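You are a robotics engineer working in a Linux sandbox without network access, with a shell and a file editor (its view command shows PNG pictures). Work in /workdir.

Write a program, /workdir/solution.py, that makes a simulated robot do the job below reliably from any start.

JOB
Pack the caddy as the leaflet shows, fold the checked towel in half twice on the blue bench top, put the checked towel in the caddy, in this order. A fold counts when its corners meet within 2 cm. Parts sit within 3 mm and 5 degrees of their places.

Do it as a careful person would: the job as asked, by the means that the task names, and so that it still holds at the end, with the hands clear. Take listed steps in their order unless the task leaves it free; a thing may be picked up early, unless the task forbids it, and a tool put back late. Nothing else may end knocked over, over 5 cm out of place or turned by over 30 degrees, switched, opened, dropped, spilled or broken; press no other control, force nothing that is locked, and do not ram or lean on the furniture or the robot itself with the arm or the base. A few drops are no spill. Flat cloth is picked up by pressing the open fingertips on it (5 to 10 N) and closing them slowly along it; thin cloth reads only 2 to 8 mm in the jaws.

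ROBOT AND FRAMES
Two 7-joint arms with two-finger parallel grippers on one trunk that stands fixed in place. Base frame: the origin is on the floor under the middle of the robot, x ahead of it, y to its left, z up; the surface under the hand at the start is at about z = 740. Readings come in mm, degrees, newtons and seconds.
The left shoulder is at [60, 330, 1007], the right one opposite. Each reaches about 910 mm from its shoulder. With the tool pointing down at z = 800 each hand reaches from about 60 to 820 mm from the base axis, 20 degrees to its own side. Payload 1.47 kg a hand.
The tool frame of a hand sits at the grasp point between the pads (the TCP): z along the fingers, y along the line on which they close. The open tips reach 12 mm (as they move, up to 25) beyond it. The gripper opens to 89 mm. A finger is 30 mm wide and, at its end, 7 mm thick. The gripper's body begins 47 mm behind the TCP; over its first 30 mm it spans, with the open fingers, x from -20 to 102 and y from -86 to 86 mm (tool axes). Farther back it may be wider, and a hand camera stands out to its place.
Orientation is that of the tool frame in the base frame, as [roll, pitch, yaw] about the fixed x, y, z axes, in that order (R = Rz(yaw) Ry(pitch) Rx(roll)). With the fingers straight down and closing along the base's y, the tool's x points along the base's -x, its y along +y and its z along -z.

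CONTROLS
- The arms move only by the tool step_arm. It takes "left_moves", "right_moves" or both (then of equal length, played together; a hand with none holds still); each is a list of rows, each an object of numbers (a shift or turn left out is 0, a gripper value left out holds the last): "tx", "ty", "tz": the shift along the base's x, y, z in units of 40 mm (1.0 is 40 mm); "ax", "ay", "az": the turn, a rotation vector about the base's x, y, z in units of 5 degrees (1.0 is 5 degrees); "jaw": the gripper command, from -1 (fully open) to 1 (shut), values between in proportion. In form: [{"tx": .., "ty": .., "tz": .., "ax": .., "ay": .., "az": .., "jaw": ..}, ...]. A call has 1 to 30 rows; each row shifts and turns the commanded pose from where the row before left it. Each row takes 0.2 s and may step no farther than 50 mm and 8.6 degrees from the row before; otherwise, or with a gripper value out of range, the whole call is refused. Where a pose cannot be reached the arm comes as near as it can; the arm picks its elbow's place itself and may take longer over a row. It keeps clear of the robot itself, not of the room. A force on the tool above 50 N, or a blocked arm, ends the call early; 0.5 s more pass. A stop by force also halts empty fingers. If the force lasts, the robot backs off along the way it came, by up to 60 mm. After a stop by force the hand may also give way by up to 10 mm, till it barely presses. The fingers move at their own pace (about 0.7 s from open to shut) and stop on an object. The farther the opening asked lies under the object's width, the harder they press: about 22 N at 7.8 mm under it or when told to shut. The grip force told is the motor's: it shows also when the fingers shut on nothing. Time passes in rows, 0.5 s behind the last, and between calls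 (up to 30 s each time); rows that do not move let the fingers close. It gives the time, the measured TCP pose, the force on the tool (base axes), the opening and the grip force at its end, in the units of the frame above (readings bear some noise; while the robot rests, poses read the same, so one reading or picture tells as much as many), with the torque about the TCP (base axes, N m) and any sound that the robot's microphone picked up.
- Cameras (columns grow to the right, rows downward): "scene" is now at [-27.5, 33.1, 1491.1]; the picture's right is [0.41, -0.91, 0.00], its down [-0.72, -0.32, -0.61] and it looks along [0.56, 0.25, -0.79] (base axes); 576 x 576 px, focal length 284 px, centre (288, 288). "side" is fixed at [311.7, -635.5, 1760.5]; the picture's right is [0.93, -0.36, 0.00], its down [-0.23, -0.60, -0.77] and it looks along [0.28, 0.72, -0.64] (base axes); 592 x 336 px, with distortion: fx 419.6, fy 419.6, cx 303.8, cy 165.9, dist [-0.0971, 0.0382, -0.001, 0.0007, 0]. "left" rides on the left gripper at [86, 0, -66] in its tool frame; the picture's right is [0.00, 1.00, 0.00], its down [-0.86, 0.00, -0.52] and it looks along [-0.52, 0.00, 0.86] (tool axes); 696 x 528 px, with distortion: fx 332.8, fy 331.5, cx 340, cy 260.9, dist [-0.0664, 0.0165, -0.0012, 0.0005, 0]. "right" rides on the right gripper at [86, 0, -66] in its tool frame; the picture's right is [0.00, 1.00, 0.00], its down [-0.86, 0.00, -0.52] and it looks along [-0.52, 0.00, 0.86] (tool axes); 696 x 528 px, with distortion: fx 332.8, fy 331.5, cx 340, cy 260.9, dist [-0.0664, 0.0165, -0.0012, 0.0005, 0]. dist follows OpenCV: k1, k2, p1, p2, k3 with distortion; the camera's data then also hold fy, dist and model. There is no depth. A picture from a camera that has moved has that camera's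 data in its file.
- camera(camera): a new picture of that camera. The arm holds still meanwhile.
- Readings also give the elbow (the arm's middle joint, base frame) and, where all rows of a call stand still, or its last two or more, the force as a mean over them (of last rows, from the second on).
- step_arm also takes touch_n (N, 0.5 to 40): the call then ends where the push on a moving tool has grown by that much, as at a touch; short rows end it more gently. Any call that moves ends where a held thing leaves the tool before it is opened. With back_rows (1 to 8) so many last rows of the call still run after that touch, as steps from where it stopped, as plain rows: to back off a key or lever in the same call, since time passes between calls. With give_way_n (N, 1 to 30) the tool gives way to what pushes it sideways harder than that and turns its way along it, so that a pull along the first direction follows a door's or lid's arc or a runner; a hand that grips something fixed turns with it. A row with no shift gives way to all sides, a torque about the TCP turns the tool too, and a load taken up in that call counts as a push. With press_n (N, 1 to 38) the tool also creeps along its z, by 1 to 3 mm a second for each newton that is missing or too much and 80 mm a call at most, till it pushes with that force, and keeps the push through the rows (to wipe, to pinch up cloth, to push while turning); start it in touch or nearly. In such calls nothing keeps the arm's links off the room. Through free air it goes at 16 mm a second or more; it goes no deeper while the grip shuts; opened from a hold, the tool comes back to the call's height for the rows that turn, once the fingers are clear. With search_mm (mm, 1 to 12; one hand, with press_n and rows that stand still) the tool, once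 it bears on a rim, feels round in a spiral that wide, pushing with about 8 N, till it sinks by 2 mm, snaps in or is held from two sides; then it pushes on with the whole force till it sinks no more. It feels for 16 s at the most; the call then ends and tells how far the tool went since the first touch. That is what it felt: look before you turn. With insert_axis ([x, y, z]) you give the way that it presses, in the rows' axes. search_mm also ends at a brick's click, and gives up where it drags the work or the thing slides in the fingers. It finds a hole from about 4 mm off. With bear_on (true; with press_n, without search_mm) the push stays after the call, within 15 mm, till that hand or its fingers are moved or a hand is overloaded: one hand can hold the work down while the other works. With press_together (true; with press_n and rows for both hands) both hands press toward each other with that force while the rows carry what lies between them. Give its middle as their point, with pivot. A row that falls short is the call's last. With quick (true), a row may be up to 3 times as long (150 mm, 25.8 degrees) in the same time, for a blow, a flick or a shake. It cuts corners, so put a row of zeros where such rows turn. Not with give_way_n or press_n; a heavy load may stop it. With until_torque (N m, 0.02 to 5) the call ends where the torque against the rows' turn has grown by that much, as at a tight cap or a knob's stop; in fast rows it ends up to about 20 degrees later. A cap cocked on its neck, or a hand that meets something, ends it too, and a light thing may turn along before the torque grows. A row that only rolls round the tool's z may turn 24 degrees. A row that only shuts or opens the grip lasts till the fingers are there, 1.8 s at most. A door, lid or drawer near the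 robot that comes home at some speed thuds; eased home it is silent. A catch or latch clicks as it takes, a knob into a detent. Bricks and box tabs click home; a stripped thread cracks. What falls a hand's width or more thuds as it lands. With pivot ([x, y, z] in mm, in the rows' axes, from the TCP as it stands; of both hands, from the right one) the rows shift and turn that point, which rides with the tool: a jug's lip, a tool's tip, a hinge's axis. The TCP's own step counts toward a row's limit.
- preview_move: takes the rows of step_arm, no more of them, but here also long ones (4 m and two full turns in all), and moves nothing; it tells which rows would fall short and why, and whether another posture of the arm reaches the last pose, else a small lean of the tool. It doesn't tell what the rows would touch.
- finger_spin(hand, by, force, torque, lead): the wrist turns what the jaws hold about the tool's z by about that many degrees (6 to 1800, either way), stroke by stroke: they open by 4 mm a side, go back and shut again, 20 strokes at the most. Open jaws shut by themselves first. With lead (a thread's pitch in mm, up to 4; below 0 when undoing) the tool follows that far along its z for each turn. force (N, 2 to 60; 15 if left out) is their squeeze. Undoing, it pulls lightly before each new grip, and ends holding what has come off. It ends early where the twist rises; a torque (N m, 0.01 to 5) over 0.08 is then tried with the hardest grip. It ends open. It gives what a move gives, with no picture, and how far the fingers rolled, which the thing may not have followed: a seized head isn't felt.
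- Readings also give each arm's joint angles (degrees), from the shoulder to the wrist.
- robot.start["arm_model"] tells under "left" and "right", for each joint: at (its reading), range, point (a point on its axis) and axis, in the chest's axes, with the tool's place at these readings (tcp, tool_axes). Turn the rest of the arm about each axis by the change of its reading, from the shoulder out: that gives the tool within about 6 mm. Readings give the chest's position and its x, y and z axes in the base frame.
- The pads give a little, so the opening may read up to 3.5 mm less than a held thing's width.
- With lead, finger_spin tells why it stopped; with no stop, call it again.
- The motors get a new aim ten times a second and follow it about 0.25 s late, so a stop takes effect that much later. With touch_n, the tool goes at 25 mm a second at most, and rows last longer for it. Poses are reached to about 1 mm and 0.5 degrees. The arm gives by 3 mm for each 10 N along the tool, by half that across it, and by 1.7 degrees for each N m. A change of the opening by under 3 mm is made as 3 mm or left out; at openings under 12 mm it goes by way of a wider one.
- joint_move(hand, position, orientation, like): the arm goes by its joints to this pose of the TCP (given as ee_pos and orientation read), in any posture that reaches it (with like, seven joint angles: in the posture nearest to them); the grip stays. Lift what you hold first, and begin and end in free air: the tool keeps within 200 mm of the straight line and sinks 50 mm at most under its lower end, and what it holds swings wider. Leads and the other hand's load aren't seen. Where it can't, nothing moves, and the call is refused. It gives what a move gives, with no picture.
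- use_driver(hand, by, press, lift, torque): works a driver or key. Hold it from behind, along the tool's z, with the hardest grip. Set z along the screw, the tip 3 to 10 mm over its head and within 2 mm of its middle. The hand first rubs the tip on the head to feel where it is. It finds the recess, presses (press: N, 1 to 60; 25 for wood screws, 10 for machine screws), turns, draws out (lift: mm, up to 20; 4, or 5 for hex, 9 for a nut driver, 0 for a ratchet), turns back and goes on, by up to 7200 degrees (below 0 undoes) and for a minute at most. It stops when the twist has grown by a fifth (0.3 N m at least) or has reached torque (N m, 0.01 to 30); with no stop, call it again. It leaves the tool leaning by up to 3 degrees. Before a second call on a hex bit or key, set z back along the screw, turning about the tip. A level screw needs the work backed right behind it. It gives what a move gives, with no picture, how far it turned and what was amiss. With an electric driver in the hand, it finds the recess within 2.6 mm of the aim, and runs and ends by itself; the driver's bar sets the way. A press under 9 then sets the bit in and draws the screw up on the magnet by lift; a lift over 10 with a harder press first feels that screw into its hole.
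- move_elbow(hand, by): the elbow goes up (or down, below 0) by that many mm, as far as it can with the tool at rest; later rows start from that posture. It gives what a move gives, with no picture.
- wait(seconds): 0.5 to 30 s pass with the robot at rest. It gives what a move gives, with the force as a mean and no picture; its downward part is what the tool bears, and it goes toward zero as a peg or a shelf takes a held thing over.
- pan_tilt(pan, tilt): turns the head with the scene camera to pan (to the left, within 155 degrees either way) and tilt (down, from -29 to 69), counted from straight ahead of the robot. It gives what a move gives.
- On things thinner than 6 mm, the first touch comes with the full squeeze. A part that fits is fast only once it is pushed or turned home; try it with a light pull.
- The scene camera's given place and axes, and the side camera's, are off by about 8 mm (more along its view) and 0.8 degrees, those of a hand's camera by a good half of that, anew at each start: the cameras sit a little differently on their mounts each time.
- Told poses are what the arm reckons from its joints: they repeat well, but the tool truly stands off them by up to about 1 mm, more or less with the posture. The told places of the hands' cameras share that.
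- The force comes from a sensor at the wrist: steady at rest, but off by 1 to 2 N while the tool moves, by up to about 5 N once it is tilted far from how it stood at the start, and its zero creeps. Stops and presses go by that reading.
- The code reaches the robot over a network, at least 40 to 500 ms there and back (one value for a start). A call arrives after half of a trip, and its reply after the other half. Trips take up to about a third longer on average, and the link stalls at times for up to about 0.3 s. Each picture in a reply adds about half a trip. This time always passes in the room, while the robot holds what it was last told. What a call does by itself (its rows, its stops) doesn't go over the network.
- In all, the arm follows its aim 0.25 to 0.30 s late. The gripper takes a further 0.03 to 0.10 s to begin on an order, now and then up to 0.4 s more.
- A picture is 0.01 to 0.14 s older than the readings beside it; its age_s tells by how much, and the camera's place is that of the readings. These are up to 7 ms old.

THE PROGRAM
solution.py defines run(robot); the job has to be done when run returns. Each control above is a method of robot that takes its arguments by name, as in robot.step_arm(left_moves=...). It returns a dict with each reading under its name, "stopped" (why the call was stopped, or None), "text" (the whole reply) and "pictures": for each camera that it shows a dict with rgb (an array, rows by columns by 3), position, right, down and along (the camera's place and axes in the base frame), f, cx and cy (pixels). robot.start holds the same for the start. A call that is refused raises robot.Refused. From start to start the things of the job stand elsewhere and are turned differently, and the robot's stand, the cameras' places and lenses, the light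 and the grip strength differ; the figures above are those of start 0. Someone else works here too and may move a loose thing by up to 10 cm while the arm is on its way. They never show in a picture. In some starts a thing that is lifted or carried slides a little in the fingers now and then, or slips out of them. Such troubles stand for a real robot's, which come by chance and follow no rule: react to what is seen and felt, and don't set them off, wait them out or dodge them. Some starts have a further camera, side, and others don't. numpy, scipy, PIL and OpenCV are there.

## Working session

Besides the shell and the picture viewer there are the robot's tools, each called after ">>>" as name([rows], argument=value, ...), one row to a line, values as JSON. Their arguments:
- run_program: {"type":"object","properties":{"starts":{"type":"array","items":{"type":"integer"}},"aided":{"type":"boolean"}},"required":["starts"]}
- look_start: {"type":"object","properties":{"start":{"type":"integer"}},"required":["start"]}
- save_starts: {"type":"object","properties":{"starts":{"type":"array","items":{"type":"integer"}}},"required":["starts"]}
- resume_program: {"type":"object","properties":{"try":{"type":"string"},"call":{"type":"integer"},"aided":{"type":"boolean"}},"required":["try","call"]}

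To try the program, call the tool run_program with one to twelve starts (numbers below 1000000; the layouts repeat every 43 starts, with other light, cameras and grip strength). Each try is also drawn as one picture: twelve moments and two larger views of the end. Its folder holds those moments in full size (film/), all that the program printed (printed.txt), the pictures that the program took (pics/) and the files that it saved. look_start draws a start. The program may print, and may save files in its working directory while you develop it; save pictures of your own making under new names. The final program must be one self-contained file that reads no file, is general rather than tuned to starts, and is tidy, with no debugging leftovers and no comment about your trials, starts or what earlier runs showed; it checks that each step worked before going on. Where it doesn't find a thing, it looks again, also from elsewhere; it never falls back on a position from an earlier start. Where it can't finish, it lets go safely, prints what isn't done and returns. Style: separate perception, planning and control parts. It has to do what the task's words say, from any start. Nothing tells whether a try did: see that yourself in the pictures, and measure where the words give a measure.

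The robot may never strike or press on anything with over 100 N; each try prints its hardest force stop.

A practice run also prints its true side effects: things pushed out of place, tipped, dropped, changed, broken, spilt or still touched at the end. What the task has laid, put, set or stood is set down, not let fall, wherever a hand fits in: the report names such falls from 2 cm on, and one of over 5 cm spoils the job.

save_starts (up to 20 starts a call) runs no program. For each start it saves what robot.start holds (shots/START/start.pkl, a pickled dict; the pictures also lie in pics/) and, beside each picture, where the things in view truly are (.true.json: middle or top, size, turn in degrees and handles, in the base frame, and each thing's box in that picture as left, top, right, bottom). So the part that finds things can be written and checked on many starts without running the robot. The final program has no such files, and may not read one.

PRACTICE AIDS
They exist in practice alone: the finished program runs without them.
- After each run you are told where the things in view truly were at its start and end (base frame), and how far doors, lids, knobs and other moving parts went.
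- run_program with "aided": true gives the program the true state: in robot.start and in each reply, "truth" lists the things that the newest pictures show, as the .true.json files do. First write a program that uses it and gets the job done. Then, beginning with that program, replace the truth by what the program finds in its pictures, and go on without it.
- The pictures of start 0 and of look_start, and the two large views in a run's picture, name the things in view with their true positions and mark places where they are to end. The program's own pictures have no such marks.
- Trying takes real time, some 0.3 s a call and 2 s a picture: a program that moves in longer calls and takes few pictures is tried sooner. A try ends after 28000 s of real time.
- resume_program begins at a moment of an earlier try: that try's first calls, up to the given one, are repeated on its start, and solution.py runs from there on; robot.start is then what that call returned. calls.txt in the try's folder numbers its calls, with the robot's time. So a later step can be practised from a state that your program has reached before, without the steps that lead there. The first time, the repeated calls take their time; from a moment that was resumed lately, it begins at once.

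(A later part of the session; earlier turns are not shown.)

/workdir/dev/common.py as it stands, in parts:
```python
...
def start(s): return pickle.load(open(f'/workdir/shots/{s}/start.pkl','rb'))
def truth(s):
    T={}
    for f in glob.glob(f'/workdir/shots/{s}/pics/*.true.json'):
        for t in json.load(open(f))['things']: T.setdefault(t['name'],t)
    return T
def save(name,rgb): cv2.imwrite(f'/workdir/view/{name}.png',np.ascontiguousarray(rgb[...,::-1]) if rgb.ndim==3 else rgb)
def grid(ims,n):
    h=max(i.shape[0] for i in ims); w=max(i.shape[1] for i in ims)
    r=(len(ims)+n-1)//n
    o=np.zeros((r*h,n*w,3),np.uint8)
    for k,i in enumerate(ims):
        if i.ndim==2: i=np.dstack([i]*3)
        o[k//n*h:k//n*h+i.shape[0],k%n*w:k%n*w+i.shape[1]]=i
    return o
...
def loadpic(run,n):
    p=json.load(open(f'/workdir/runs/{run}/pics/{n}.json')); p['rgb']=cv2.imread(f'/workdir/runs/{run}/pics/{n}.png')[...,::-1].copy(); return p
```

View /workdir/view/a.png

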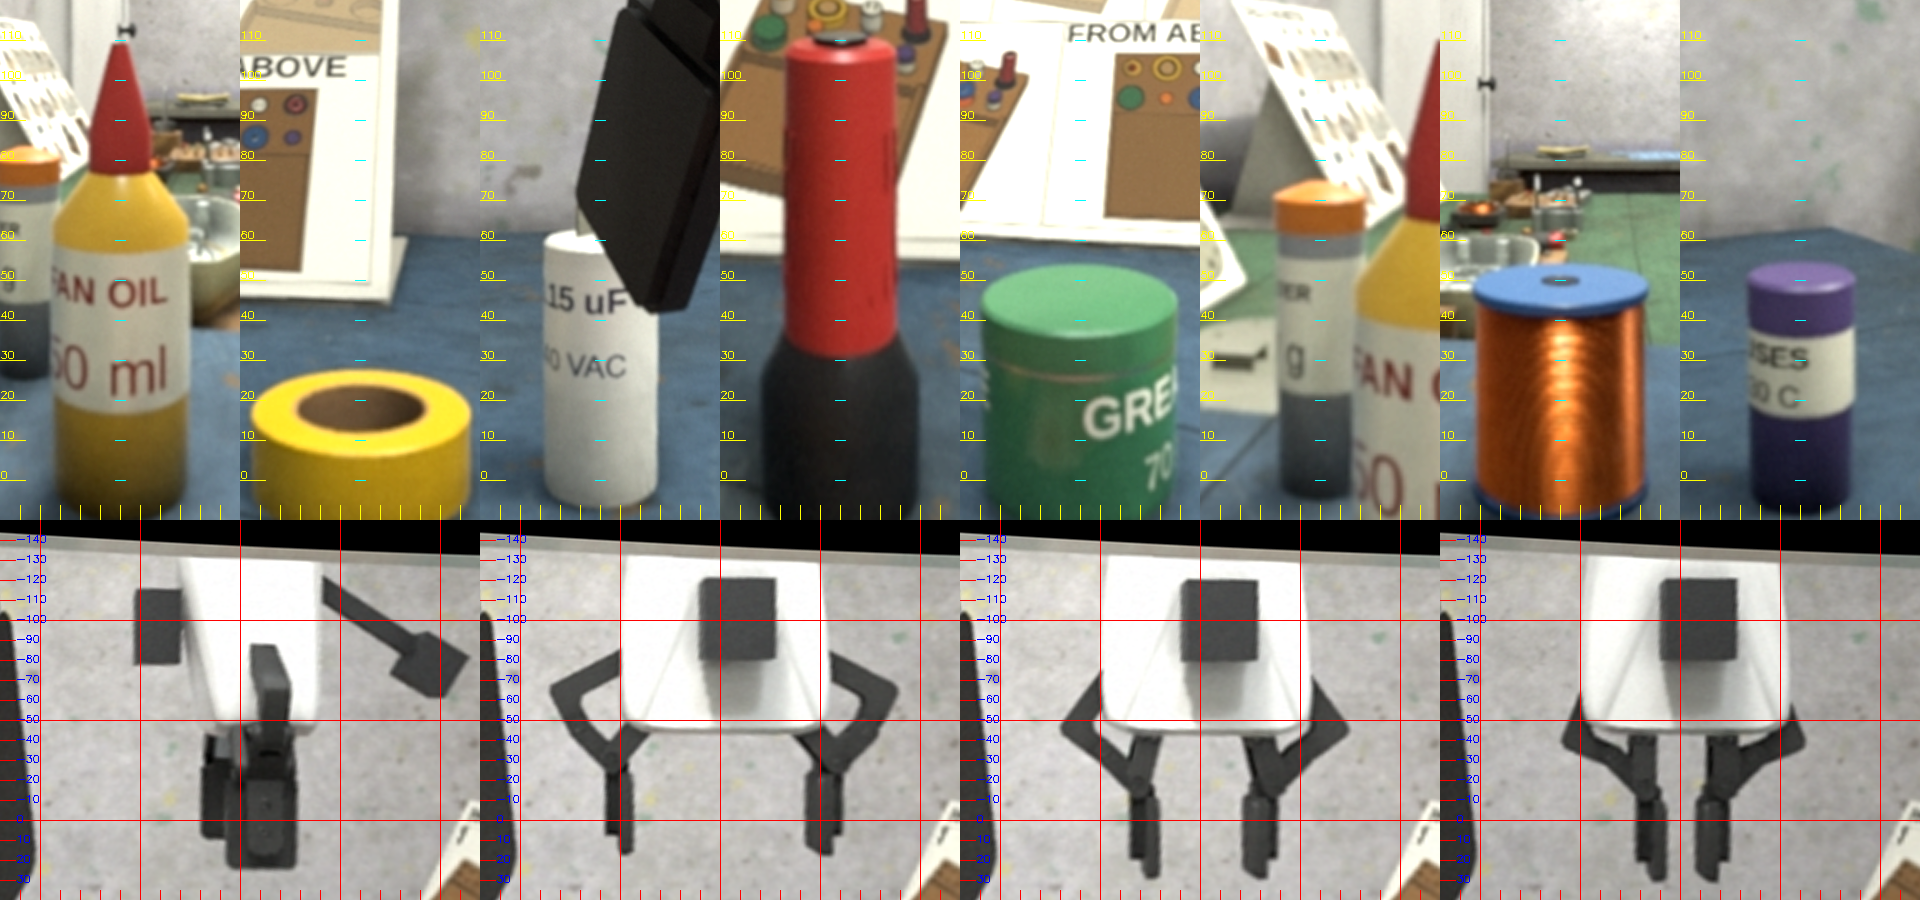

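```bash
cd /workdir; cat > dev/explib.py <<'E'
import numpy as np, time, pickle
from scipy.spatial.transform import Rotation as Rot
SH={'left':np.array([60.,330.]),'right':np.array([60.,-330.])}
def rot(p): return Rot.from_euler('xyz',[180+p[5],-p[4],p[3]],degrees=True).as_matrix()
def wrap(a): return (a+180)%360-180
def P(x,y,z,az=0,t=0,r=0): return np.array([x,y,z,az,t,r],float)
def jawof(w): return float(np.clip(1-2*w/89.,-1,1))
class Bot:
    def __init__(s,robot):
        s.r=robot; s.last=robot.start; s.log=[]; s.truth=robot.start.get('truth')
        if 'left_ee_pos' not in s.last: s.last=robot.wait(seconds=.5)
    def pose(s,h):
        p=s.last[h+'_ee_pos']; o=s.last[h+'_orientation']
        d=np.array(p[:2])-SH[h]; rad=np.degrees(np.arctan2(d[1],d[0]))
        return np.array([*p,rad+wrap(o[2]-rad),-o[1],wrap(o[0]-180)])
    def step(s,**k):
        s.last=s.r.step_arm(**k)
        if s.last['stopped']: print('STOP',s.last['stopped'])
        return s.last
    def path(s,paths,step=40,ang=8,jaw=None,rest=0,quiet=False,**k):
        rows={h:[] for h in paths}; cur={h:s.pose(h) for h in paths}
        for i in range(len(next(iter(paths.values())))):
            n=1
            for h in paths:
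                d=paths[h][i]-cur[h]; n=max(n,int(np.ceil(np.linalg.norm(d[:3])/step)),int(np.ceil(np.linalg.norm(d[3:])/ang)))
            for h in paths:
                a=cur[h]
                for j in range(1,n+1):
                    b=cur[h]+(paths[h][i]-cur[h])*j/n
                    w=Rot.from_matrix(rot(b)@rot(a).T).as_rotvec(degrees=True)
                    r=dict(zip(['tx','ty','tz','ax','ay','az'],map(float,np.r_[(b-a)[:3]/40,w/5])))
                    if jaw is not None: r['jaw']=jawof(jaw)
                    rows[h].append(r); a=b
                cur[h]=paths[h][i]
        for h in rows: rows[h]+=[{'tx':0.}]*rest
        N=len(next(iter(rows.values())))
        for i in range(0,N,30):
            s.step(**{h+'_moves':rows[h][i:i+30] for h in rows},**k)
            if s.last['stopped']: break
        if not quiet:
            for h in paths: s.show(h,paths[h][-1])
        return s.last
    def show(s,h,goal=None):
        L=s.last
        print(h,'t',L['t'],np.round(s.pose(h),1).tolist(),'' if goal is None else 'err %s'%np.round(s.pose(h)-goal,1).tolist(),'q',np.round(L[h+'_joint angles']).astype(int).tolist(),'F',L[h+'_contact_force'],'w',L[h+'_grip_width'],L[h+'_gripper_force'])
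    def move(s,h,*p,**k): return s.path({h:list(p)},**k)
    def home(s,h,p):
        d=p[:2]-SH[h]; a=np.degrees(np.arctan2(d[1],d[0]))*(-1 if h=='left' else 1)
        s.last=s.r.joint_move(hand=h,position=list(map(float,p[:3])),orientation=[180+p[5],-p[4],p[3]],like=[a,-10,0,110,0,70,0]); s.show(h,p)
    def cam(s,*cs):
        for c in cs:
            r=s.r.camera(camera=c); s.log.append(r); s.truth=r.get('truth')
        return r
    def towel(s):
        for t in s.truth or []:
            if t['name']=='checked towel': print('TOWEL',t.get('own_corners'),t.get('top_z'),t.get('lies_open')); return np.array(t['own_corners'])
    def dump(s,name='log.pkl'): pickle.dump(s.log,open(name,'wb'))
    def grip(s,hs,w0,w1,n,**k):
        rows=[{'jaw':jawof(w)} for w in np.linspace(w0,w1,n+1)[1:]]
        s.step(**{h+'_moves':rows for h in hs},**k)
        for h in hs: s.show(h)
E
cd dev; python3 - <<'E'
from common import *
Pn=['oil bottle','tape roll','round capacitor','pocket torch','grease tin','solder tube','copper wire reel','fuse tube']
o=[]
for s in range(43):
    T=truth(s); c=np.array(T['checked towel']['own_corners'])[:,:2].astype(np.float32)
    d=min(-cv2.pointPolygonTest(c,tuple(T[p]['centre'][:2]),True)-T[p]['size'][0]/2 for p in Pn)
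    cd=T['wooden caddy']; box=cv2.boxPoints((tuple(cd['centre'][:2]),(256,316),cd['yaw']))
    pts=np.concatenate([np.linspace(box[i],box[i-1],40) for i in range(4)])
    dc=min(-cv2.pointPolygonTest(c,tuple(map(float,p)),True) for p in pts)
    dcorner=min(np.linalg.norm(c[i]-T[p]['centre'][:2]) for p in Pn for i in range(4))
    o.append((s,round(d),round(dcorner),round(dc),round(c[:,1].min()-(T['blue bench top']['top'][1]-540)),round(np.linalg.norm(c[1]-[60,-330])), c[3].astype(int).tolist()))
for r in o: print(r,end=' ')
E
```

```text
(0, 30, 56, 16, 161, 671, [324, 423]) (1, 25, 45, 62, 178, 619, [199, 439]) (2, 29, 48, 82, 163, 570, [261, 393]) (3, 7, 34, 146, 162, 531, [224, 324]) (4, 33, 72, 30, 153, 721, [230, 457]) (5, 63, 92, 81, 172, 616, [191, 484]) (6, 38, 78, 74, 162, 593, [224, 424]) (7, 33, 45, 74, 177, 605, [227, 439]) (8, 33, 85, 170, 119, 605, [310, 332]) (9, 18, 49, 113, 135, 501, [210, 298]) (10, 17, 43, 73, 152, 596, [260, 364]) (11, 41, 63, 133, 113, 496, [192, 332]) (12, 36, 65, 35, 161, 561, [224, 373]) (13, 52, 65, 53, 133, 551, [180, 290]) (14, 26, 101, 77, 184, 580, [293, 434]) (15, 36, 110, 53, 160, 492, [221, 350]) (16, 30, 43, 115, 128, 582, [208, 389]) (17, 49, 63, 77, 129, 483, [201, 299]) (18, 47, 69, 59, 136, 594, [198, 448]) (19, 35, 55, 60, 168, 610, [309, 398]) (20, 20, 53, 105, 188, 613, [256, 400]) (21, 9, 36, 153, 161, 601, [274, 373]) (22, 60, 79, 150, 137, 560, [254, 356]) (23, 1, 25, 74, 179, 600, [225, 445]) (24, 10, 33, 98, 162, 531, [224, 324]) (25, 37, 51, 141, 94, 627, [180, 401]) (26, 18, 46, 76, 162, 601, [274, 374]) (27, 39, 54, 153, 118, 588, [236, 328]) (28, 45, 62, 115, 149, 649, [239, 461]) (29, 7, 85, 157, 164, 591, [251, 376]) (30, 45, 70, 55, 128, 581, [209, 450]) (31, 31, 58, 42, 186, 601, [275, 410]) (32, 45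, 69, 75, 160, 593, [196, 422]) (33, 45, 87, 175, 101, 636, [298, 312]) (34, 18, 36, 134, 135, 530, [224, 359]) (35, 14, 57, 192, 134, 560, [183, 395]) (36, 16, 42, 197, 129, 555, [228, 341]) (37, 11, 63, 41, 162, 561, [224, 374]) (38, -23, 50, 44, 125, 550, [189, 388]) (39, 35, 79, 75, 142, 515, [193, 304]) (40, 44, 74, 150, 149, 490, [205, 325]) (41, 10, 64, 66, 161, 561, [224, 373]) (42, 64, 88, 158, 120, 538, [190, 382]) 
```

```bash
cd /workdir; cat dev/explib.py > solution.py; cat >> solution.py <<'E'
def run(robot):
    b=Bot(robot); Z=835
    c=b.towel()[:,:2]
    b.home('left',P(400,380,1100,0)); b.home('right',P(350,-30,1100,0))
    for d in (0,0,.5,.5,.5,-.3,-.3,0):
        b.step(left_moves=[{'tx':d/40}]); b.show('left')
    b.last=robot.wait(seconds=1); b.show('left')
    u=c[1]-c[0]+c[2]-c[3]; u/=np.linalg.norm(u); v=np.array([-u[1],u[0]]); az=np.degrees(np.arctan2(u[1],u[0]))
    W=36
    gl=c[3]+u*22-v*25; gr=c[0]+u*22+v*25
    pl=lambda q,z,r=0:P(q[0],q[1],z,az+90,0,r)
    pr=lambda q,z,r=0:P(q[0],q[1],z,az+90,0,r)
    b.path({'left':[pl(gl,1000),pl(gl,Z+35)],'right':[pr(gr,1000),pr(gr,Z+35)]},jaw=W)
    b.cam('left','right')
    for h,f,g in (('left',pl,gl),('right',pr,gr)):
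        b.move(h,f(g,Z+15),step=2,touch_n=4); print(b.last['text'][:200])
    b.grip(['left','right'],W,W,4,press_n=7); print(b.last['text'][:200])
    b.cam('left')
    b.grip(['left','right'],W,0,14,press_n=7); print(b.last['text'][:200])
    b.cam('left','right')
    b.path({'left':[pl(gl,Z+60)],'right':[pr(gr,Z+60)]},step=10)
    b.cam('left','scene'); b.towel()
    L=279-44
    ths=np.radians([40,65,90,115,140,160,172])
    b.path({h:[f(g+u*(L/2*(1-np.cos(t))),Z+26+L/2*.85*np.sin(t)) for t in ths[:3]] for h,f,g in (('left',pl,gl),('right',pr,gr))},step=20)
    b.cam('scene','side'); b.towel()
    b.path({h:[f(g+u*(L/2*(1-np.cos(t))),Z+26+L/2*.85*np.sin(t)) for t in ths[3:]] for h,f,g in (('left',pl,gl),('right',pr,gr))},step=15)
    b.cam('left','right','scene'); b.towel()
    b.grip(['left','right'],0,50,6)
    b.path({h:[f(g+u*L,Z+200)] for h,f,g in (('left',pl,gl),('right',pr,gr))},step=25)
    b.cam('left','right','scene'); b.towel()
E
```

```text
(no output)
```

>>> run_program(starts=[42], aided=true)

```text
start 42: the program ran to its end; ended at 70 s after 36 calls; force stops 0; side effects: none; picture: runs/006_start42/film.png
truly, at the start (base frame, mm): wooden caddy middle [391.0, 688.0, 861.0], turned -82.0 degrees; oil bottle middle [661.0, 236.0, 890.0], turned -2.0 degrees; tape roll middle [581.0, 274.0, 844.0], turned -102.0 degrees; round capacitor middle [625.0, 163.0, 869.0], turned -83.0 degrees; pocket torch middle [501.0, 481.0, 890.0], turned -29.0 degrees; grease tin middle [547.0, 377.0, 858.0], turned -89.0 degrees; solder tube middle [734.0, 41.0, 872.0], turned 166.0 degrees; copper wire reel middle [559.0, -3.0, 860.0], turned -112.0 degrees; fuse tube middle [700.0, 368.0, 862.0], turned -44.0 degrees; checked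 towel middle [326.0, 203.0, 836.0], its own corners [[184.0, 25.0, 836.0], [464.0, 25.0, 836.0], [459.0, 379.0, 836.0], [190.0, 382.0, 836.0]], 98% lying open; blue bench top top [585.0, 445.0, 835.0], turned -90.0 degrees; caddy top [333.0, 679.0, 843.0], turned -82.0 degrees; open fan base middle [540.0, -440.0, 775.0], turned -90.0 degrees; caddy leaflet middle [773.0, 634.0, 968.0], turned -74.0 degrees
truly, at the end (base frame, mm): wooden caddy middle [391.0, 688.0, 861.0], turned -82.0 degrees; oil bottle middle [661.0, 236.0, 890.0], turned -2.0 degrees; tape roll middle [581.0, 274.0, 844.0], turned -102.0 degrees; round capacitor middle [625.0, 163.0, 869.0], turned -83.0 degrees; pocket torch middle [501.0, 481.0, 890.0], turned -29.0 degrees; grease tin middle [547.0, 377.0, 858.0], turned -89.0 degrees; solder tube middle [734.0, 41.0, 872.0], turned 166.0 degrees; copper wire reel middle [559.0, -3.0, 860.0], turned -112.0 degrees; fuse tube middle [700.0, 368.0, 862.0], turned -44.0 degrees; checked towel middle [403.0, 208.0, 839.0], its own corners [[446.0, 27.0, 839.0], [444.0, 34.0, 836.0], [434.0, 386.0, 836.0], [449.0, 372.0, 864.0]], 49% lying open; blue bench top top [585.0, 445.0, 835.0], turned -90.0 degrees; caddy top [333.0, 679.0, 843.0], turned -82.0 degrees; run capacitor middle [480.0, -228.0, 749.0], turned -82.0 degrees; speed switch middle [560.0, -233.0, 750.0], turned -96.0 degrees; caddy leaflet middle [773.0, 634.0, 968.0], turned -74.0 degrees; terminal block middle [640.0, -225.0, 749.0], turned -78.0 degrees
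[211.9, 357.4, 861.3]
left_orientation: [179.7, 0.4, 89.9]
left_contact_force: [-0.3, -0.3, 6.5]
left_mean force: [-1.08, -0.71, 6.46]
left_wrist_torque: [0.0, 0.03, 0.0]
left_gri
left t 45.8 [212.5, 357.9, 861.7, 90.0, -0.6, -0.7]  q [14, -84, -32, 181, -31, 82, 104] F [-0.4, -0.9, 6.6] w 2.5 19.2
right t 45.8 [206.3, 52.2, 862.1, 89.9, 0.5, -0.2]  q [35, -3, 34, 139, 3, 43, -23] F [0.0, 1.7, 6.7] w 2.8 9.1
t: 45.8
left_ee_pos: [212.5, 357.9, 861.7]
left_orientation: [179.3, 0.6, 90.0]
left_contact_force: [-0.4, -0.9, 6.6]
left_mean force: [-0.54, -0.89, 6.99]
left_wrist_torque: [0.0, -0.01, -0.01]
left_
left t 49.3 [210.8, 355.6, 891.2, 89.4, 0.1, 0.3] err [-1.1, -1.3, -3.8, -0.3, 0.1, 0.3] q [19, -83, -27, 176, -27, 87, 107] F [0.1, -1.8, 0.3] w 2.5 19.5
right t 49.3 [205.7, 47.9, 890.6, 89.4, -0.3, 0.1] err [-0.4, -2.0, -4.4, -0.3, -0.3, 0.1] q [35, -7, 33, 137, 5, 50, -24] F [-0.1, 1.6, 0.1] w 2.8 9.2
TOWEL [[204.0, 27.0, 867.0], [443.0, 33.0, 836.0], [431.0, 387.0, 836.0], [196.0, 370.0, 859.0]] 883.0 0.89
left t 53.6 [330.1, 356.8, 961.3, 89.9, 0.1, 0.3] err [0.7, 0.6, 0.4, 0.2, 0.1, 0.3] q [34, -49, -33, 151, -25, 75, 108] F [-0.1, -0.9, -0.3] w 2.5 18.7
right t 53.6 [323.9, 49.3, 960.7, 89.7, -0.2, 0.1] err [0.3, 0.1, -0.2, 0.0, -0.2, 0.1] q [29, -1, 26, 119, 0, 62, -35] F [-0.2, 1.3, 0.0] w 2.8 8.8
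TOWEL [[323.0, 29.0, 937.0], [443.0, 33.0, 836.0], [431.0, 387.0, 836.0], [315.0, 371.0, 929.0]] 953.0 0.51
left t 58.9 [445.3, 355.7, 875.4, 89.8, -0.1, -0.2] err [-0.4, 0.1, 0.5, 0.1, -0.1, -0.2] q [50, -14, -54, 142, -15, 47, 98] F [-0.3, -1.1, 0.9] w 2.5 19.3
right t 58.9 [440.0, 48.7, 874.8, 89.7, -0.3, 0.1] err [0.0, 0.1, -0.1, 0.0, -0.3, 0.1] q [26, 20, 21, 109, -9, 53, -39] F [-0.2, 1.4, 0.4] w 2.8 9.1
TOWEL [[438.0, 28.0, 852.0], [443.0, 33.0, 836.0], [433.0, 386.0, 836.0], [429.0, 370.0, 847.0]] 867.0 0.42
left t 64.7 [445.4, 355.7, 874.8, 89.4, -0.1, -0.2]  q [50, -14, -54, 142, -15, 47, 97] F [0.0, 0.1, -0.1] w 49.6 0.0
right t 64.7 [440.2, 47.9, 874.7, 89.6, -0.3, 0.1]  q [26, 20, 21, 109, -9, 53, -39] F [0.0, 0.2, 0.2] w 49.6 0.2
left t 67.1 [446.7, 356.0, 1034.9, 89.9, -0.0, 0.2] err [-0.2, 0.4, -0.1, 0.2, -0.0, 0.2] q [48, -25, -43, 123, -17, 77, 102] F [0.1, 0.1, -0.2] w 49.6 0.1
right t 67.1 [440.1, 48.4, 1034.6, 89.7, -0.1, 0.0] err [-1.0, -0.2, -0.4, 0.0, -0.1, 0.0] q [25, 12, 22, 92, -5, 77, -42] F [0.2, 0.1, 0.0] w 49.6 0.1
TOWEL [[446.0, 27.0, 839.0], [444.0, 34.0, 836.0], [434.0, 386.0, 836.0], [449.0, 372.0, 864.0]] 867.0 0.49
```

```bash
cd /workdir; cat > dev/lastpics.py <<'E'
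import sys,glob,os
from common import *
r=sorted(glob.glob('/workdir/runs/*'))[-1] if len(sys.argv)<2 or sys.argv[1]=='-' else glob.glob('/workdir/runs/'+sys.argv[1]+'*')[0]
sc=float(sys.argv[2]) if len(sys.argv)>2 else .6
fs=[f for f in sorted(glob.glob(r+'/pics/*.png')) if not os.path.basename(f).startswith('000')]
if len(sys.argv)>3:
    a=sys.argv[3]
    fs=fs[slice(*[int(k) if k else None for k in a.split(':')])] if ':' in a else [f for f in fs if os.path.basename(f)[:3] in a.split(',')]
ims=[]
for f in fs:
    im=cv2.imread(f)[...,::-1]
    if 'scene' in f: im=cv2.resize(im[120:400,130:460],None,fx=1.88,fy=1.88,interpolation=cv2.INTER_CUBIC)
    im=cv2.resize(im,None,fx=sc,fy=sc,interpolation=cv2.INTER_AREA); cv2.putText(im,os.path.basename(f)[:-4],(3,12),0,.45,(0,255,0)); ims.append(im)
save('a',grid(ims,int(sys.argv[4]) if len(sys.argv)>4 else 4)); print(r,len(fs))
E
r=$(ls -d runs/* | tail -1); head -40 $r/printed.txt | cut -c1-250; cd dev; python3 lastpics.py
```

```text
TOWEL [[184.0, 25.0, 836.0], [464.0, 25.0, 836.0], [459.0, 379.0, 836.0], [190.0, 382.0, 836.0]] 846.0 0.98
left t 4.2 [400.1, 379.8, 1100.0, -0.1, -0.0, 0.1] err [0.1, -0.2, 0.0, -0.1, -0.0, 0.1] q [-8, -26, -1, 120, 0, 86, -8] F [0.0, 0.0, -0.4] w 88.7 0.0
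right t 9.1 [349.9, -30.0, 1100.0, -0.0, 0.1, -0.1] err [-0.1, 0.0, 0.0, -0.0, 0.1, -0.1] q [15, -13, 27, 107, 6, 84, 41] F [-0.1, 0.0, 0.3] w 88.7 0.0
left t 10.4 [400.1, 380.0, 1100.1, -0.0, 0.1, 0.1]  q [-8, -26, -1, 120, 0, 86, -8] F [0.0, 0.0, -0.1] w 88.7 0.1
left t 11.8 [400.1, 380.0, 1100.1, -0.0, 0.1, 0.1]  q [-8, -26, -1, 120, 0, 86, -8] F [-0.1, 0.1, -0.1] w 88.7 0.1
left t 13.1 [400.1, 380.0, 1100.1, -0.0, 0.1, 0.1]  q [-8, -26, -1, 120, 0, 86, -8] F [0.0, 0.0, -0.1] w 88.7 0.0
left t 14.4 [401.6, 379.8, 1099.9, -0.1, 0.1, 0.1]  q [-8, -25, 0, 120, 0, 86, -8] F [-0.2, 0.2, 0.0] w 88.7 0.1
left t 15.8 [401.5, 379.9, 1099.9, 0.0, 0.1, 0.1]  q [-8, -25, 0, 120, 0, 86, -8] F [-0.2, 0.1, -0.1] w 88.7 0.0
left t 17.2 [401.5, 379.9, 1099.9, 0.0, 0.1, 0.1]  q [-8, -25, 0, 120, 0, 86, -8] F [-0.1, 0.2, -0.1] w 88.7 0.0
left t 18.4 [401.5, 379.9, 1099.9, 0.0, 0.1, 0.1]  q [-8, -25, 0, 120, 0, 86, -8] F [-0.2, 0.2, -0.1] w 88.7 0.0
left t 19.7 [401.5, 379.9, 1099.9, 0.0, 0.1, 0.1]  q [-8, -25, 0, 120, 0, 86, -8] F [-0.1, 0.3, -0.1] w 88.7 0.1
left t 21.8 [401.5, 379.9, 1099.9, 0.0, 0.1, 0.1]  q [-8, -25, 0, 120, 0, 86, -8] F [-0.2, 0.1, -0.2] w 88.7 0.1
left t 26.0 [211.2, 357.2, 879.9, 89.7, -0.0, 0.1] err [-0.7, 0.3, 9.9, 0.0, -0.0, 0.1] q [-25, -79, 17, 179, 16, 80, 65] F [-0.1, 0.3, 0.0] w 35.6 0.0
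right t 26.0 [205.3, 50.8, 870.6, 89.9, -0.2, 0.1] err [-0.8, 0.9, 0.6, 0.2, -0.2, 0.1] q [35, -4, 34, 138, 3, 46, -23] F [0.1, 0.1, 0.2] w 35.6 0.3
STOP stopped in row 11 (left hand): the force on the tool changed by as much as was asked; the commanded pose now lies on the row's line, as far along as the tool got
left t 31.3 [211.5, 357.0, 861.6, 89.8, -0.4, -0.3] err [-0.4, 0.1, 11.6, 0.1, -0.4, -0.3] q [11, -82, -28, 181, -28, 80, 101] F [0.2, 0.2, 1.6] w 35.6 0.3
t: 31.3
left_ee_pos: [211.5, 357.0, 861.6]
left_orientation: [179.7, 0.4, 89.8]
left_contact_force: [0.2, 0.2, 1.6]
left_wrist_torque: [0.02, 0.0, -0.01]
left_grip_width: 35.6
left_gripper_force: 0.3

STOP stopped in row 7 (right hand): the force on the tool changed by as much as was asked; the commanded pose now lies on the row's line, as far along as the tool got
right t 33.7 [206.1, 50.7, 861.8, 89.8, -0.2, 0.0] err [-0.0, 0.8, 11.8, 0.1, -0.2, 0.0] q [35, -3, 34, 139, 2, 44, -23] F [-0.1, 0.1, 1.5] w 35.6 0.0
t: 33.7
left_ee_pos: [211.5, 357.2, 861.8]
left_orientation: [179.8, 0.4, 89.8]
left_contact_force: [-0.1, 0.1, 0.5]
left_wrist_torque: [-0.04, -0.03, 0.0]
left_grip_width: 35.6
left_gripper_force: 0.
left t 35.7 [211.9, 357.4, 861.3, 89.9, -0.4, -0.3]  q [11, -82, -28, 181, -28, 80, 101] F [-0.3, -0.3, 6.5] w 36.0 0.4
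right t 35.7 [206.0, 50.8, 861.4, 89.8, -0.1, -0.1]  q [35, -3, 34, 139, 2, 44, -22] F [-0.1, -1.9, 8.7] w 36.0 0.4
t: 35.7
left_ee_pos: [211.9, 357.4, 861.3]
left_orientation: [179.7, 0.4, 89.9]
left_contact_force: [-0.3, -0.3, 6.5]
left_mean force: [-1.08, -0.71, 6.46]
/workdir/runs/006_start42 15
```

View /workdir/view/a.png

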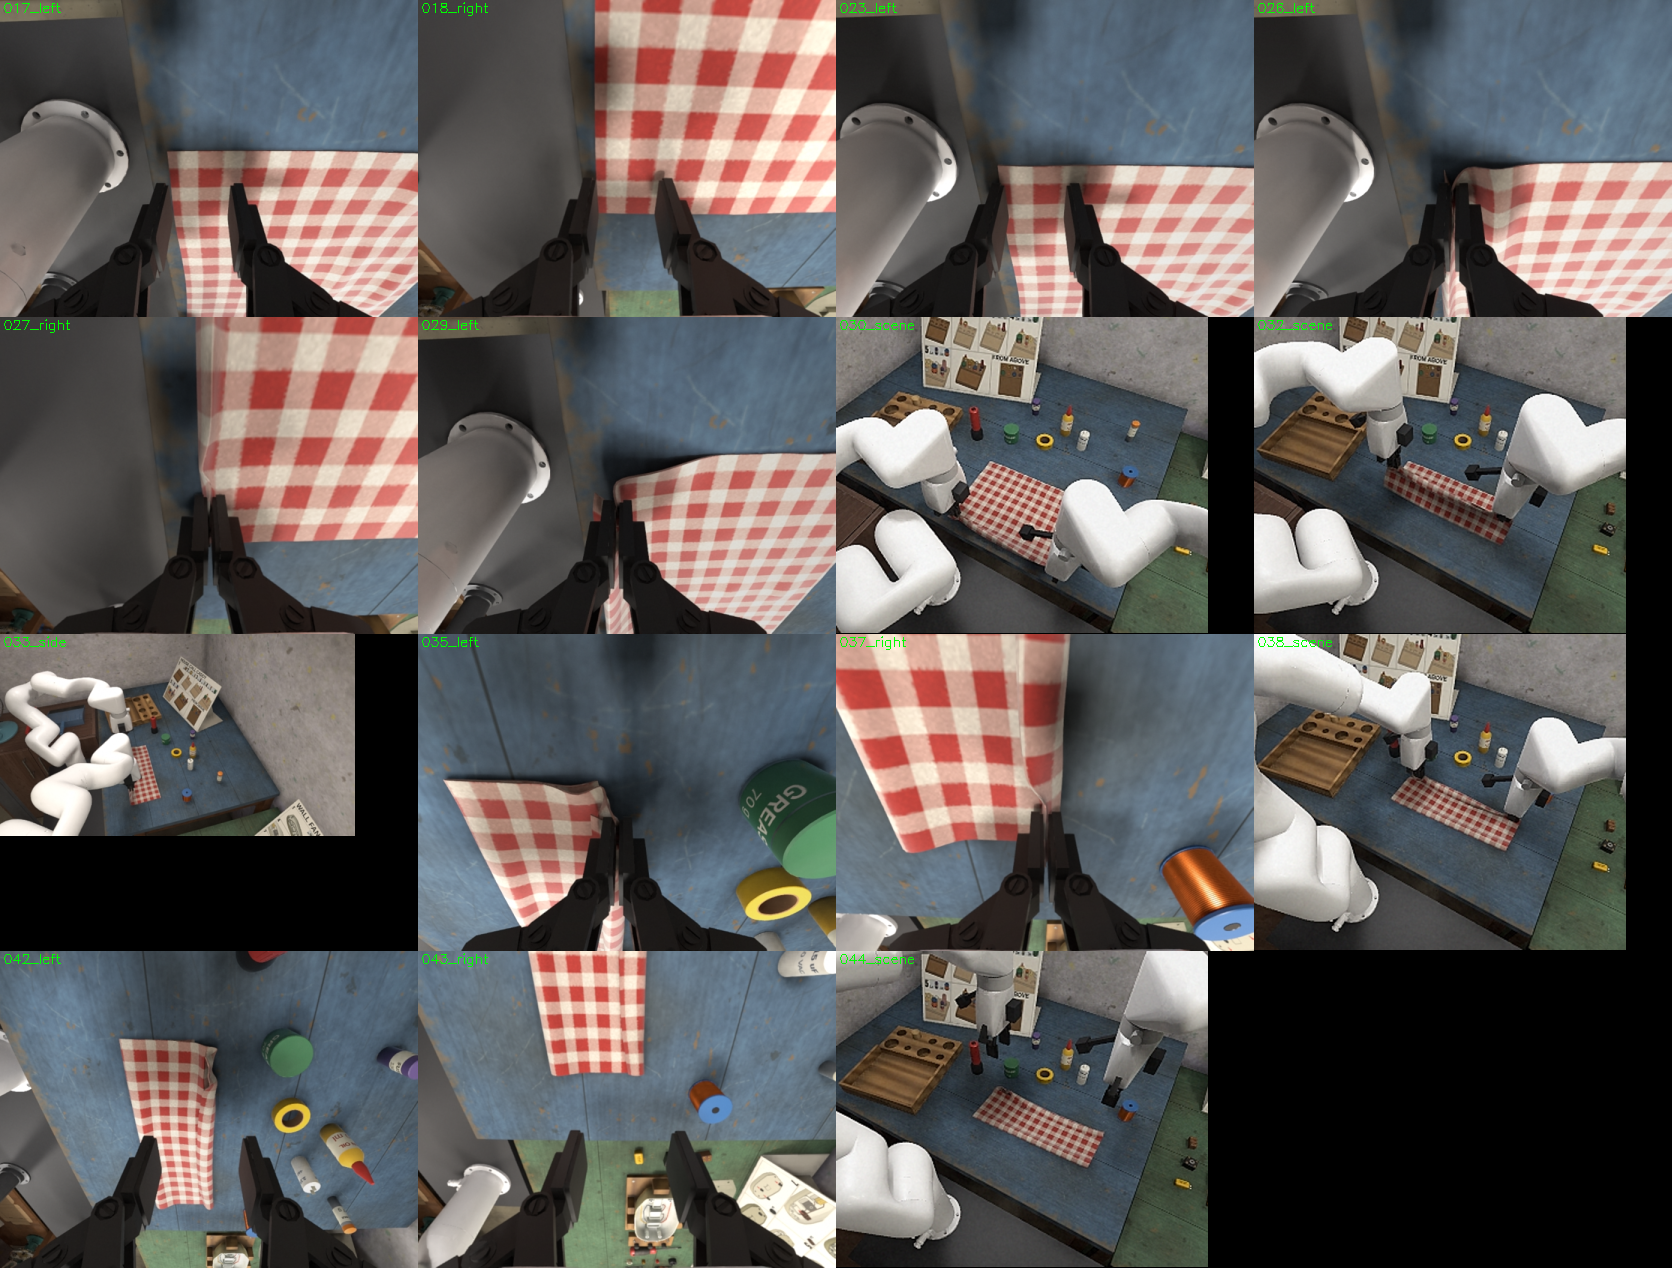

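```bash
cd /workdir/dev; python3 - <<'E'
from common import *
def rd(n): return cv2.imread(f'/workdir/runs/006_start42/pics/{n}.png')[...,::-1]
z=lambda a:cv2.resize(a,None,fx=2,fy=2,interpolation=cv2.INTER_CUBIC)
save('a',grid([z(rd(n)[y:y+260,x:x+300]) for n,x,y in [('026_left',230,220),('029_left',230,200),('035_left',150,200),('037_right',180,160),('042_left',160,120),('043_right',150,0)]],3))
E
```

```text
(no output)
```

View /workdir/view/a.png

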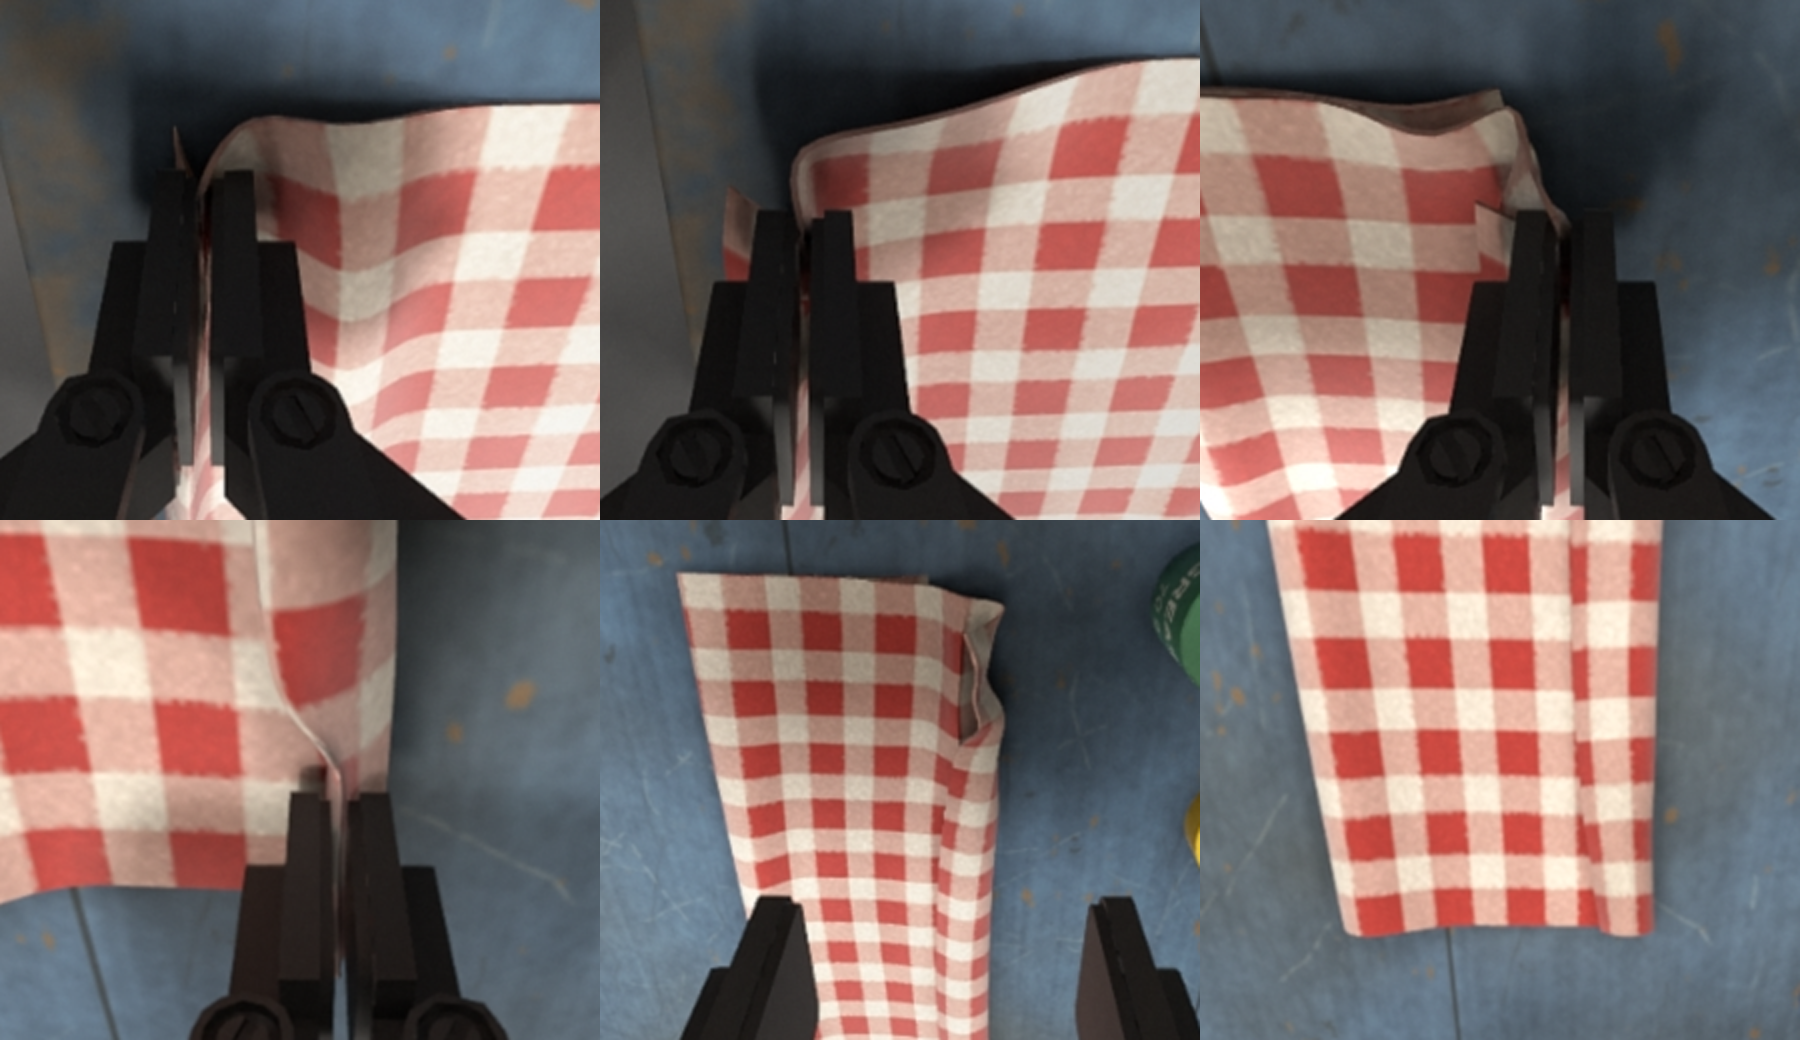

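>>> save_starts(starts=[76,119,162,205,248,291,334,377,420,463,506])

```text
shots/76: start.pkl, pics/000_scene.true.json, pics/000_right.true.json, pics/000_left.true.json, pics/000_side.true.json
shots/119: start.pkl, pics/000_scene.true.json, pics/000_right.true.json, pics/000_left.true.json, pics/000_side.true.json
shots/162: start.pkl, pics/000_scene.true.json, pics/000_right.true.json, pics/000_left.true.json, pics/000_side.true.json
shots/205: start.pkl, pics/000_scene.true.json, pics/000_right.true.json, pics/000_left.true.json, pics/000_side.true.json
shots/248: start.pkl, pics/000_scene.true.json, pics/000_right.true.json, pics/000_left.true.json, pics/000_side.true.json
shots/291: start.pkl, pics/000_scene.true.json, pics/000_right.true.json, pics/000_left.true.json, pics/000_side.true.json
shots/334: start.pkl, pics/000_scene.true.json, pics/000_right.true.json, pics/000_left.true.json, pics/000_side.true.json
shots/377: start.pkl, pics/000_scene.true.json, pics/000_right.true.json, pics/000_left.true.json, pics/000_side.true.json
shots/420: start.pkl, pics/000_scene.true.json, pics/000_right.true.json, pics/000_left.true.json, pics/000_side.true.json
shots/463: start.pkl, pics/000_scene.true.json, pics/000_right.true.json, pics/000_left.true.json, pics/000_side.true.json
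shots/506: start.pkl, pics/000_scene.true.json, pics/000_right.true.json, pics/000_left.true.json, pics/000_side.true.json
```

```bash
cd /workdir; python3 - <<'E' > dev/keys.py
import sys; sys.path.insert(0,'dev')
from common import *
print('KEYS=',{start(33+43*k)['pictures']['scene']['f']:k for k in range(12)})
E
cat dev/keys.py; cat dev/explib.py dev/keys.py > solution.py; cat >> solution.py <<'E'
def run(robot):
    b=Bot(robot); Z=835
    k=KEYS[robot.start['pictures']['scene']['f']]
    #     closing, W, inset near, inset side, tilt0, tilt1, roll1
    V=[(90,36,22,22,0,0,40),(90,20,10,20,0,0,0),(90,26,6,18,0,0,0),(0,36,8,22,0,0,0),(0,36,5,50,0,0,0),(0,30,8,18,25,-25,0),(45,36,14,14,0,0,0),(-45,30,16,16,0,0,0)][k]
    print(V); ca,W,iu,iv,t0,t1,r1=V
    c=b.towel()[:,:2]
    b.home('left',P(400,380,1100,0)); b.home('right',P(350,-30,1100,0))
    u=c[1]-c[0]+c[2]-c[3]; u/=np.linalg.norm(u); v=np.array([-u[1],u[0]]); az=np.degrees(np.arctan2(u[1],u[0]))
    G={'left':c[3]+u*iu-v*iv,'right':c[0]+u*iu+v*iv}
    A={'left':az+(90 if ca==90 else ca),'right':az+(90 if ca==90 else -ca)}
    def f(h,d,z,s=0):
        q=G[h]+u*d; p=P(q[0],q[1],Z+z,A[h],t0+(t1-t0)*s,r1*s)
        R=rot(p); p[:3]-=R[:,2]*24.5; p[2]+=15*abs(R[2,0])+7*abs(R[2,1]); return p
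    HS=['left','right']
    b.path({h:[f(h,0,120),f(h,0,9)] for h in HS},jaw=W,quiet=True)
    for h in HS: b.move(h,f(h,0,-8),step=2,touch_n=3,quiet=True)
    b.grip(HS,W,W,3,press_n=7)
    b.grip(HS,W,0,12,press_n=7)
    b.path({h:[f(h,0,30)] for h in HS},step=10,quiet=True)
    b.cam('left','right'); c2=b.towel()[:,:2]
    far=((c2[1]+c2[2])/2-(c[0]+c[3])/2)@u
    L=far-iu-(20 if ca==90 else iu)
    ths=np.radians([40,65,90,115,140,160,172])
    b.path({h:[f(h,L/2*(1-np.cos(t)),L/2*.8*np.sin(t),t/3.) for t in ths] for h in HS},step=15)
    b.cam('left','right'); b.towel()
    b.grip(HS,0,30,4)
    b.path({h:[f(h,L+30,25,1),f(h,L+30,110,0)] for h in HS},step=15,quiet=True)
    b.path({h:[P(*(G[h]+u*(L-20)+v*(-25 if h=='left' else 25)),Z+90,az,20)] for h in HS},jaw=89,quiet=True)
    b.cam('left','right'); c=b.towel(); print('GAPS',c[0]-c[1],c[3]-c[2])
E
```

```text
KEYS= {288.0: 0, 245.2: 1, 244.6: 2, 272.6: 3, 254.3: 4, 257.9: 5, 251.1: 6, 259.9: 7, 233.5: 8, 253.0: 9, 247.6: 10, 280.8: 11}
```

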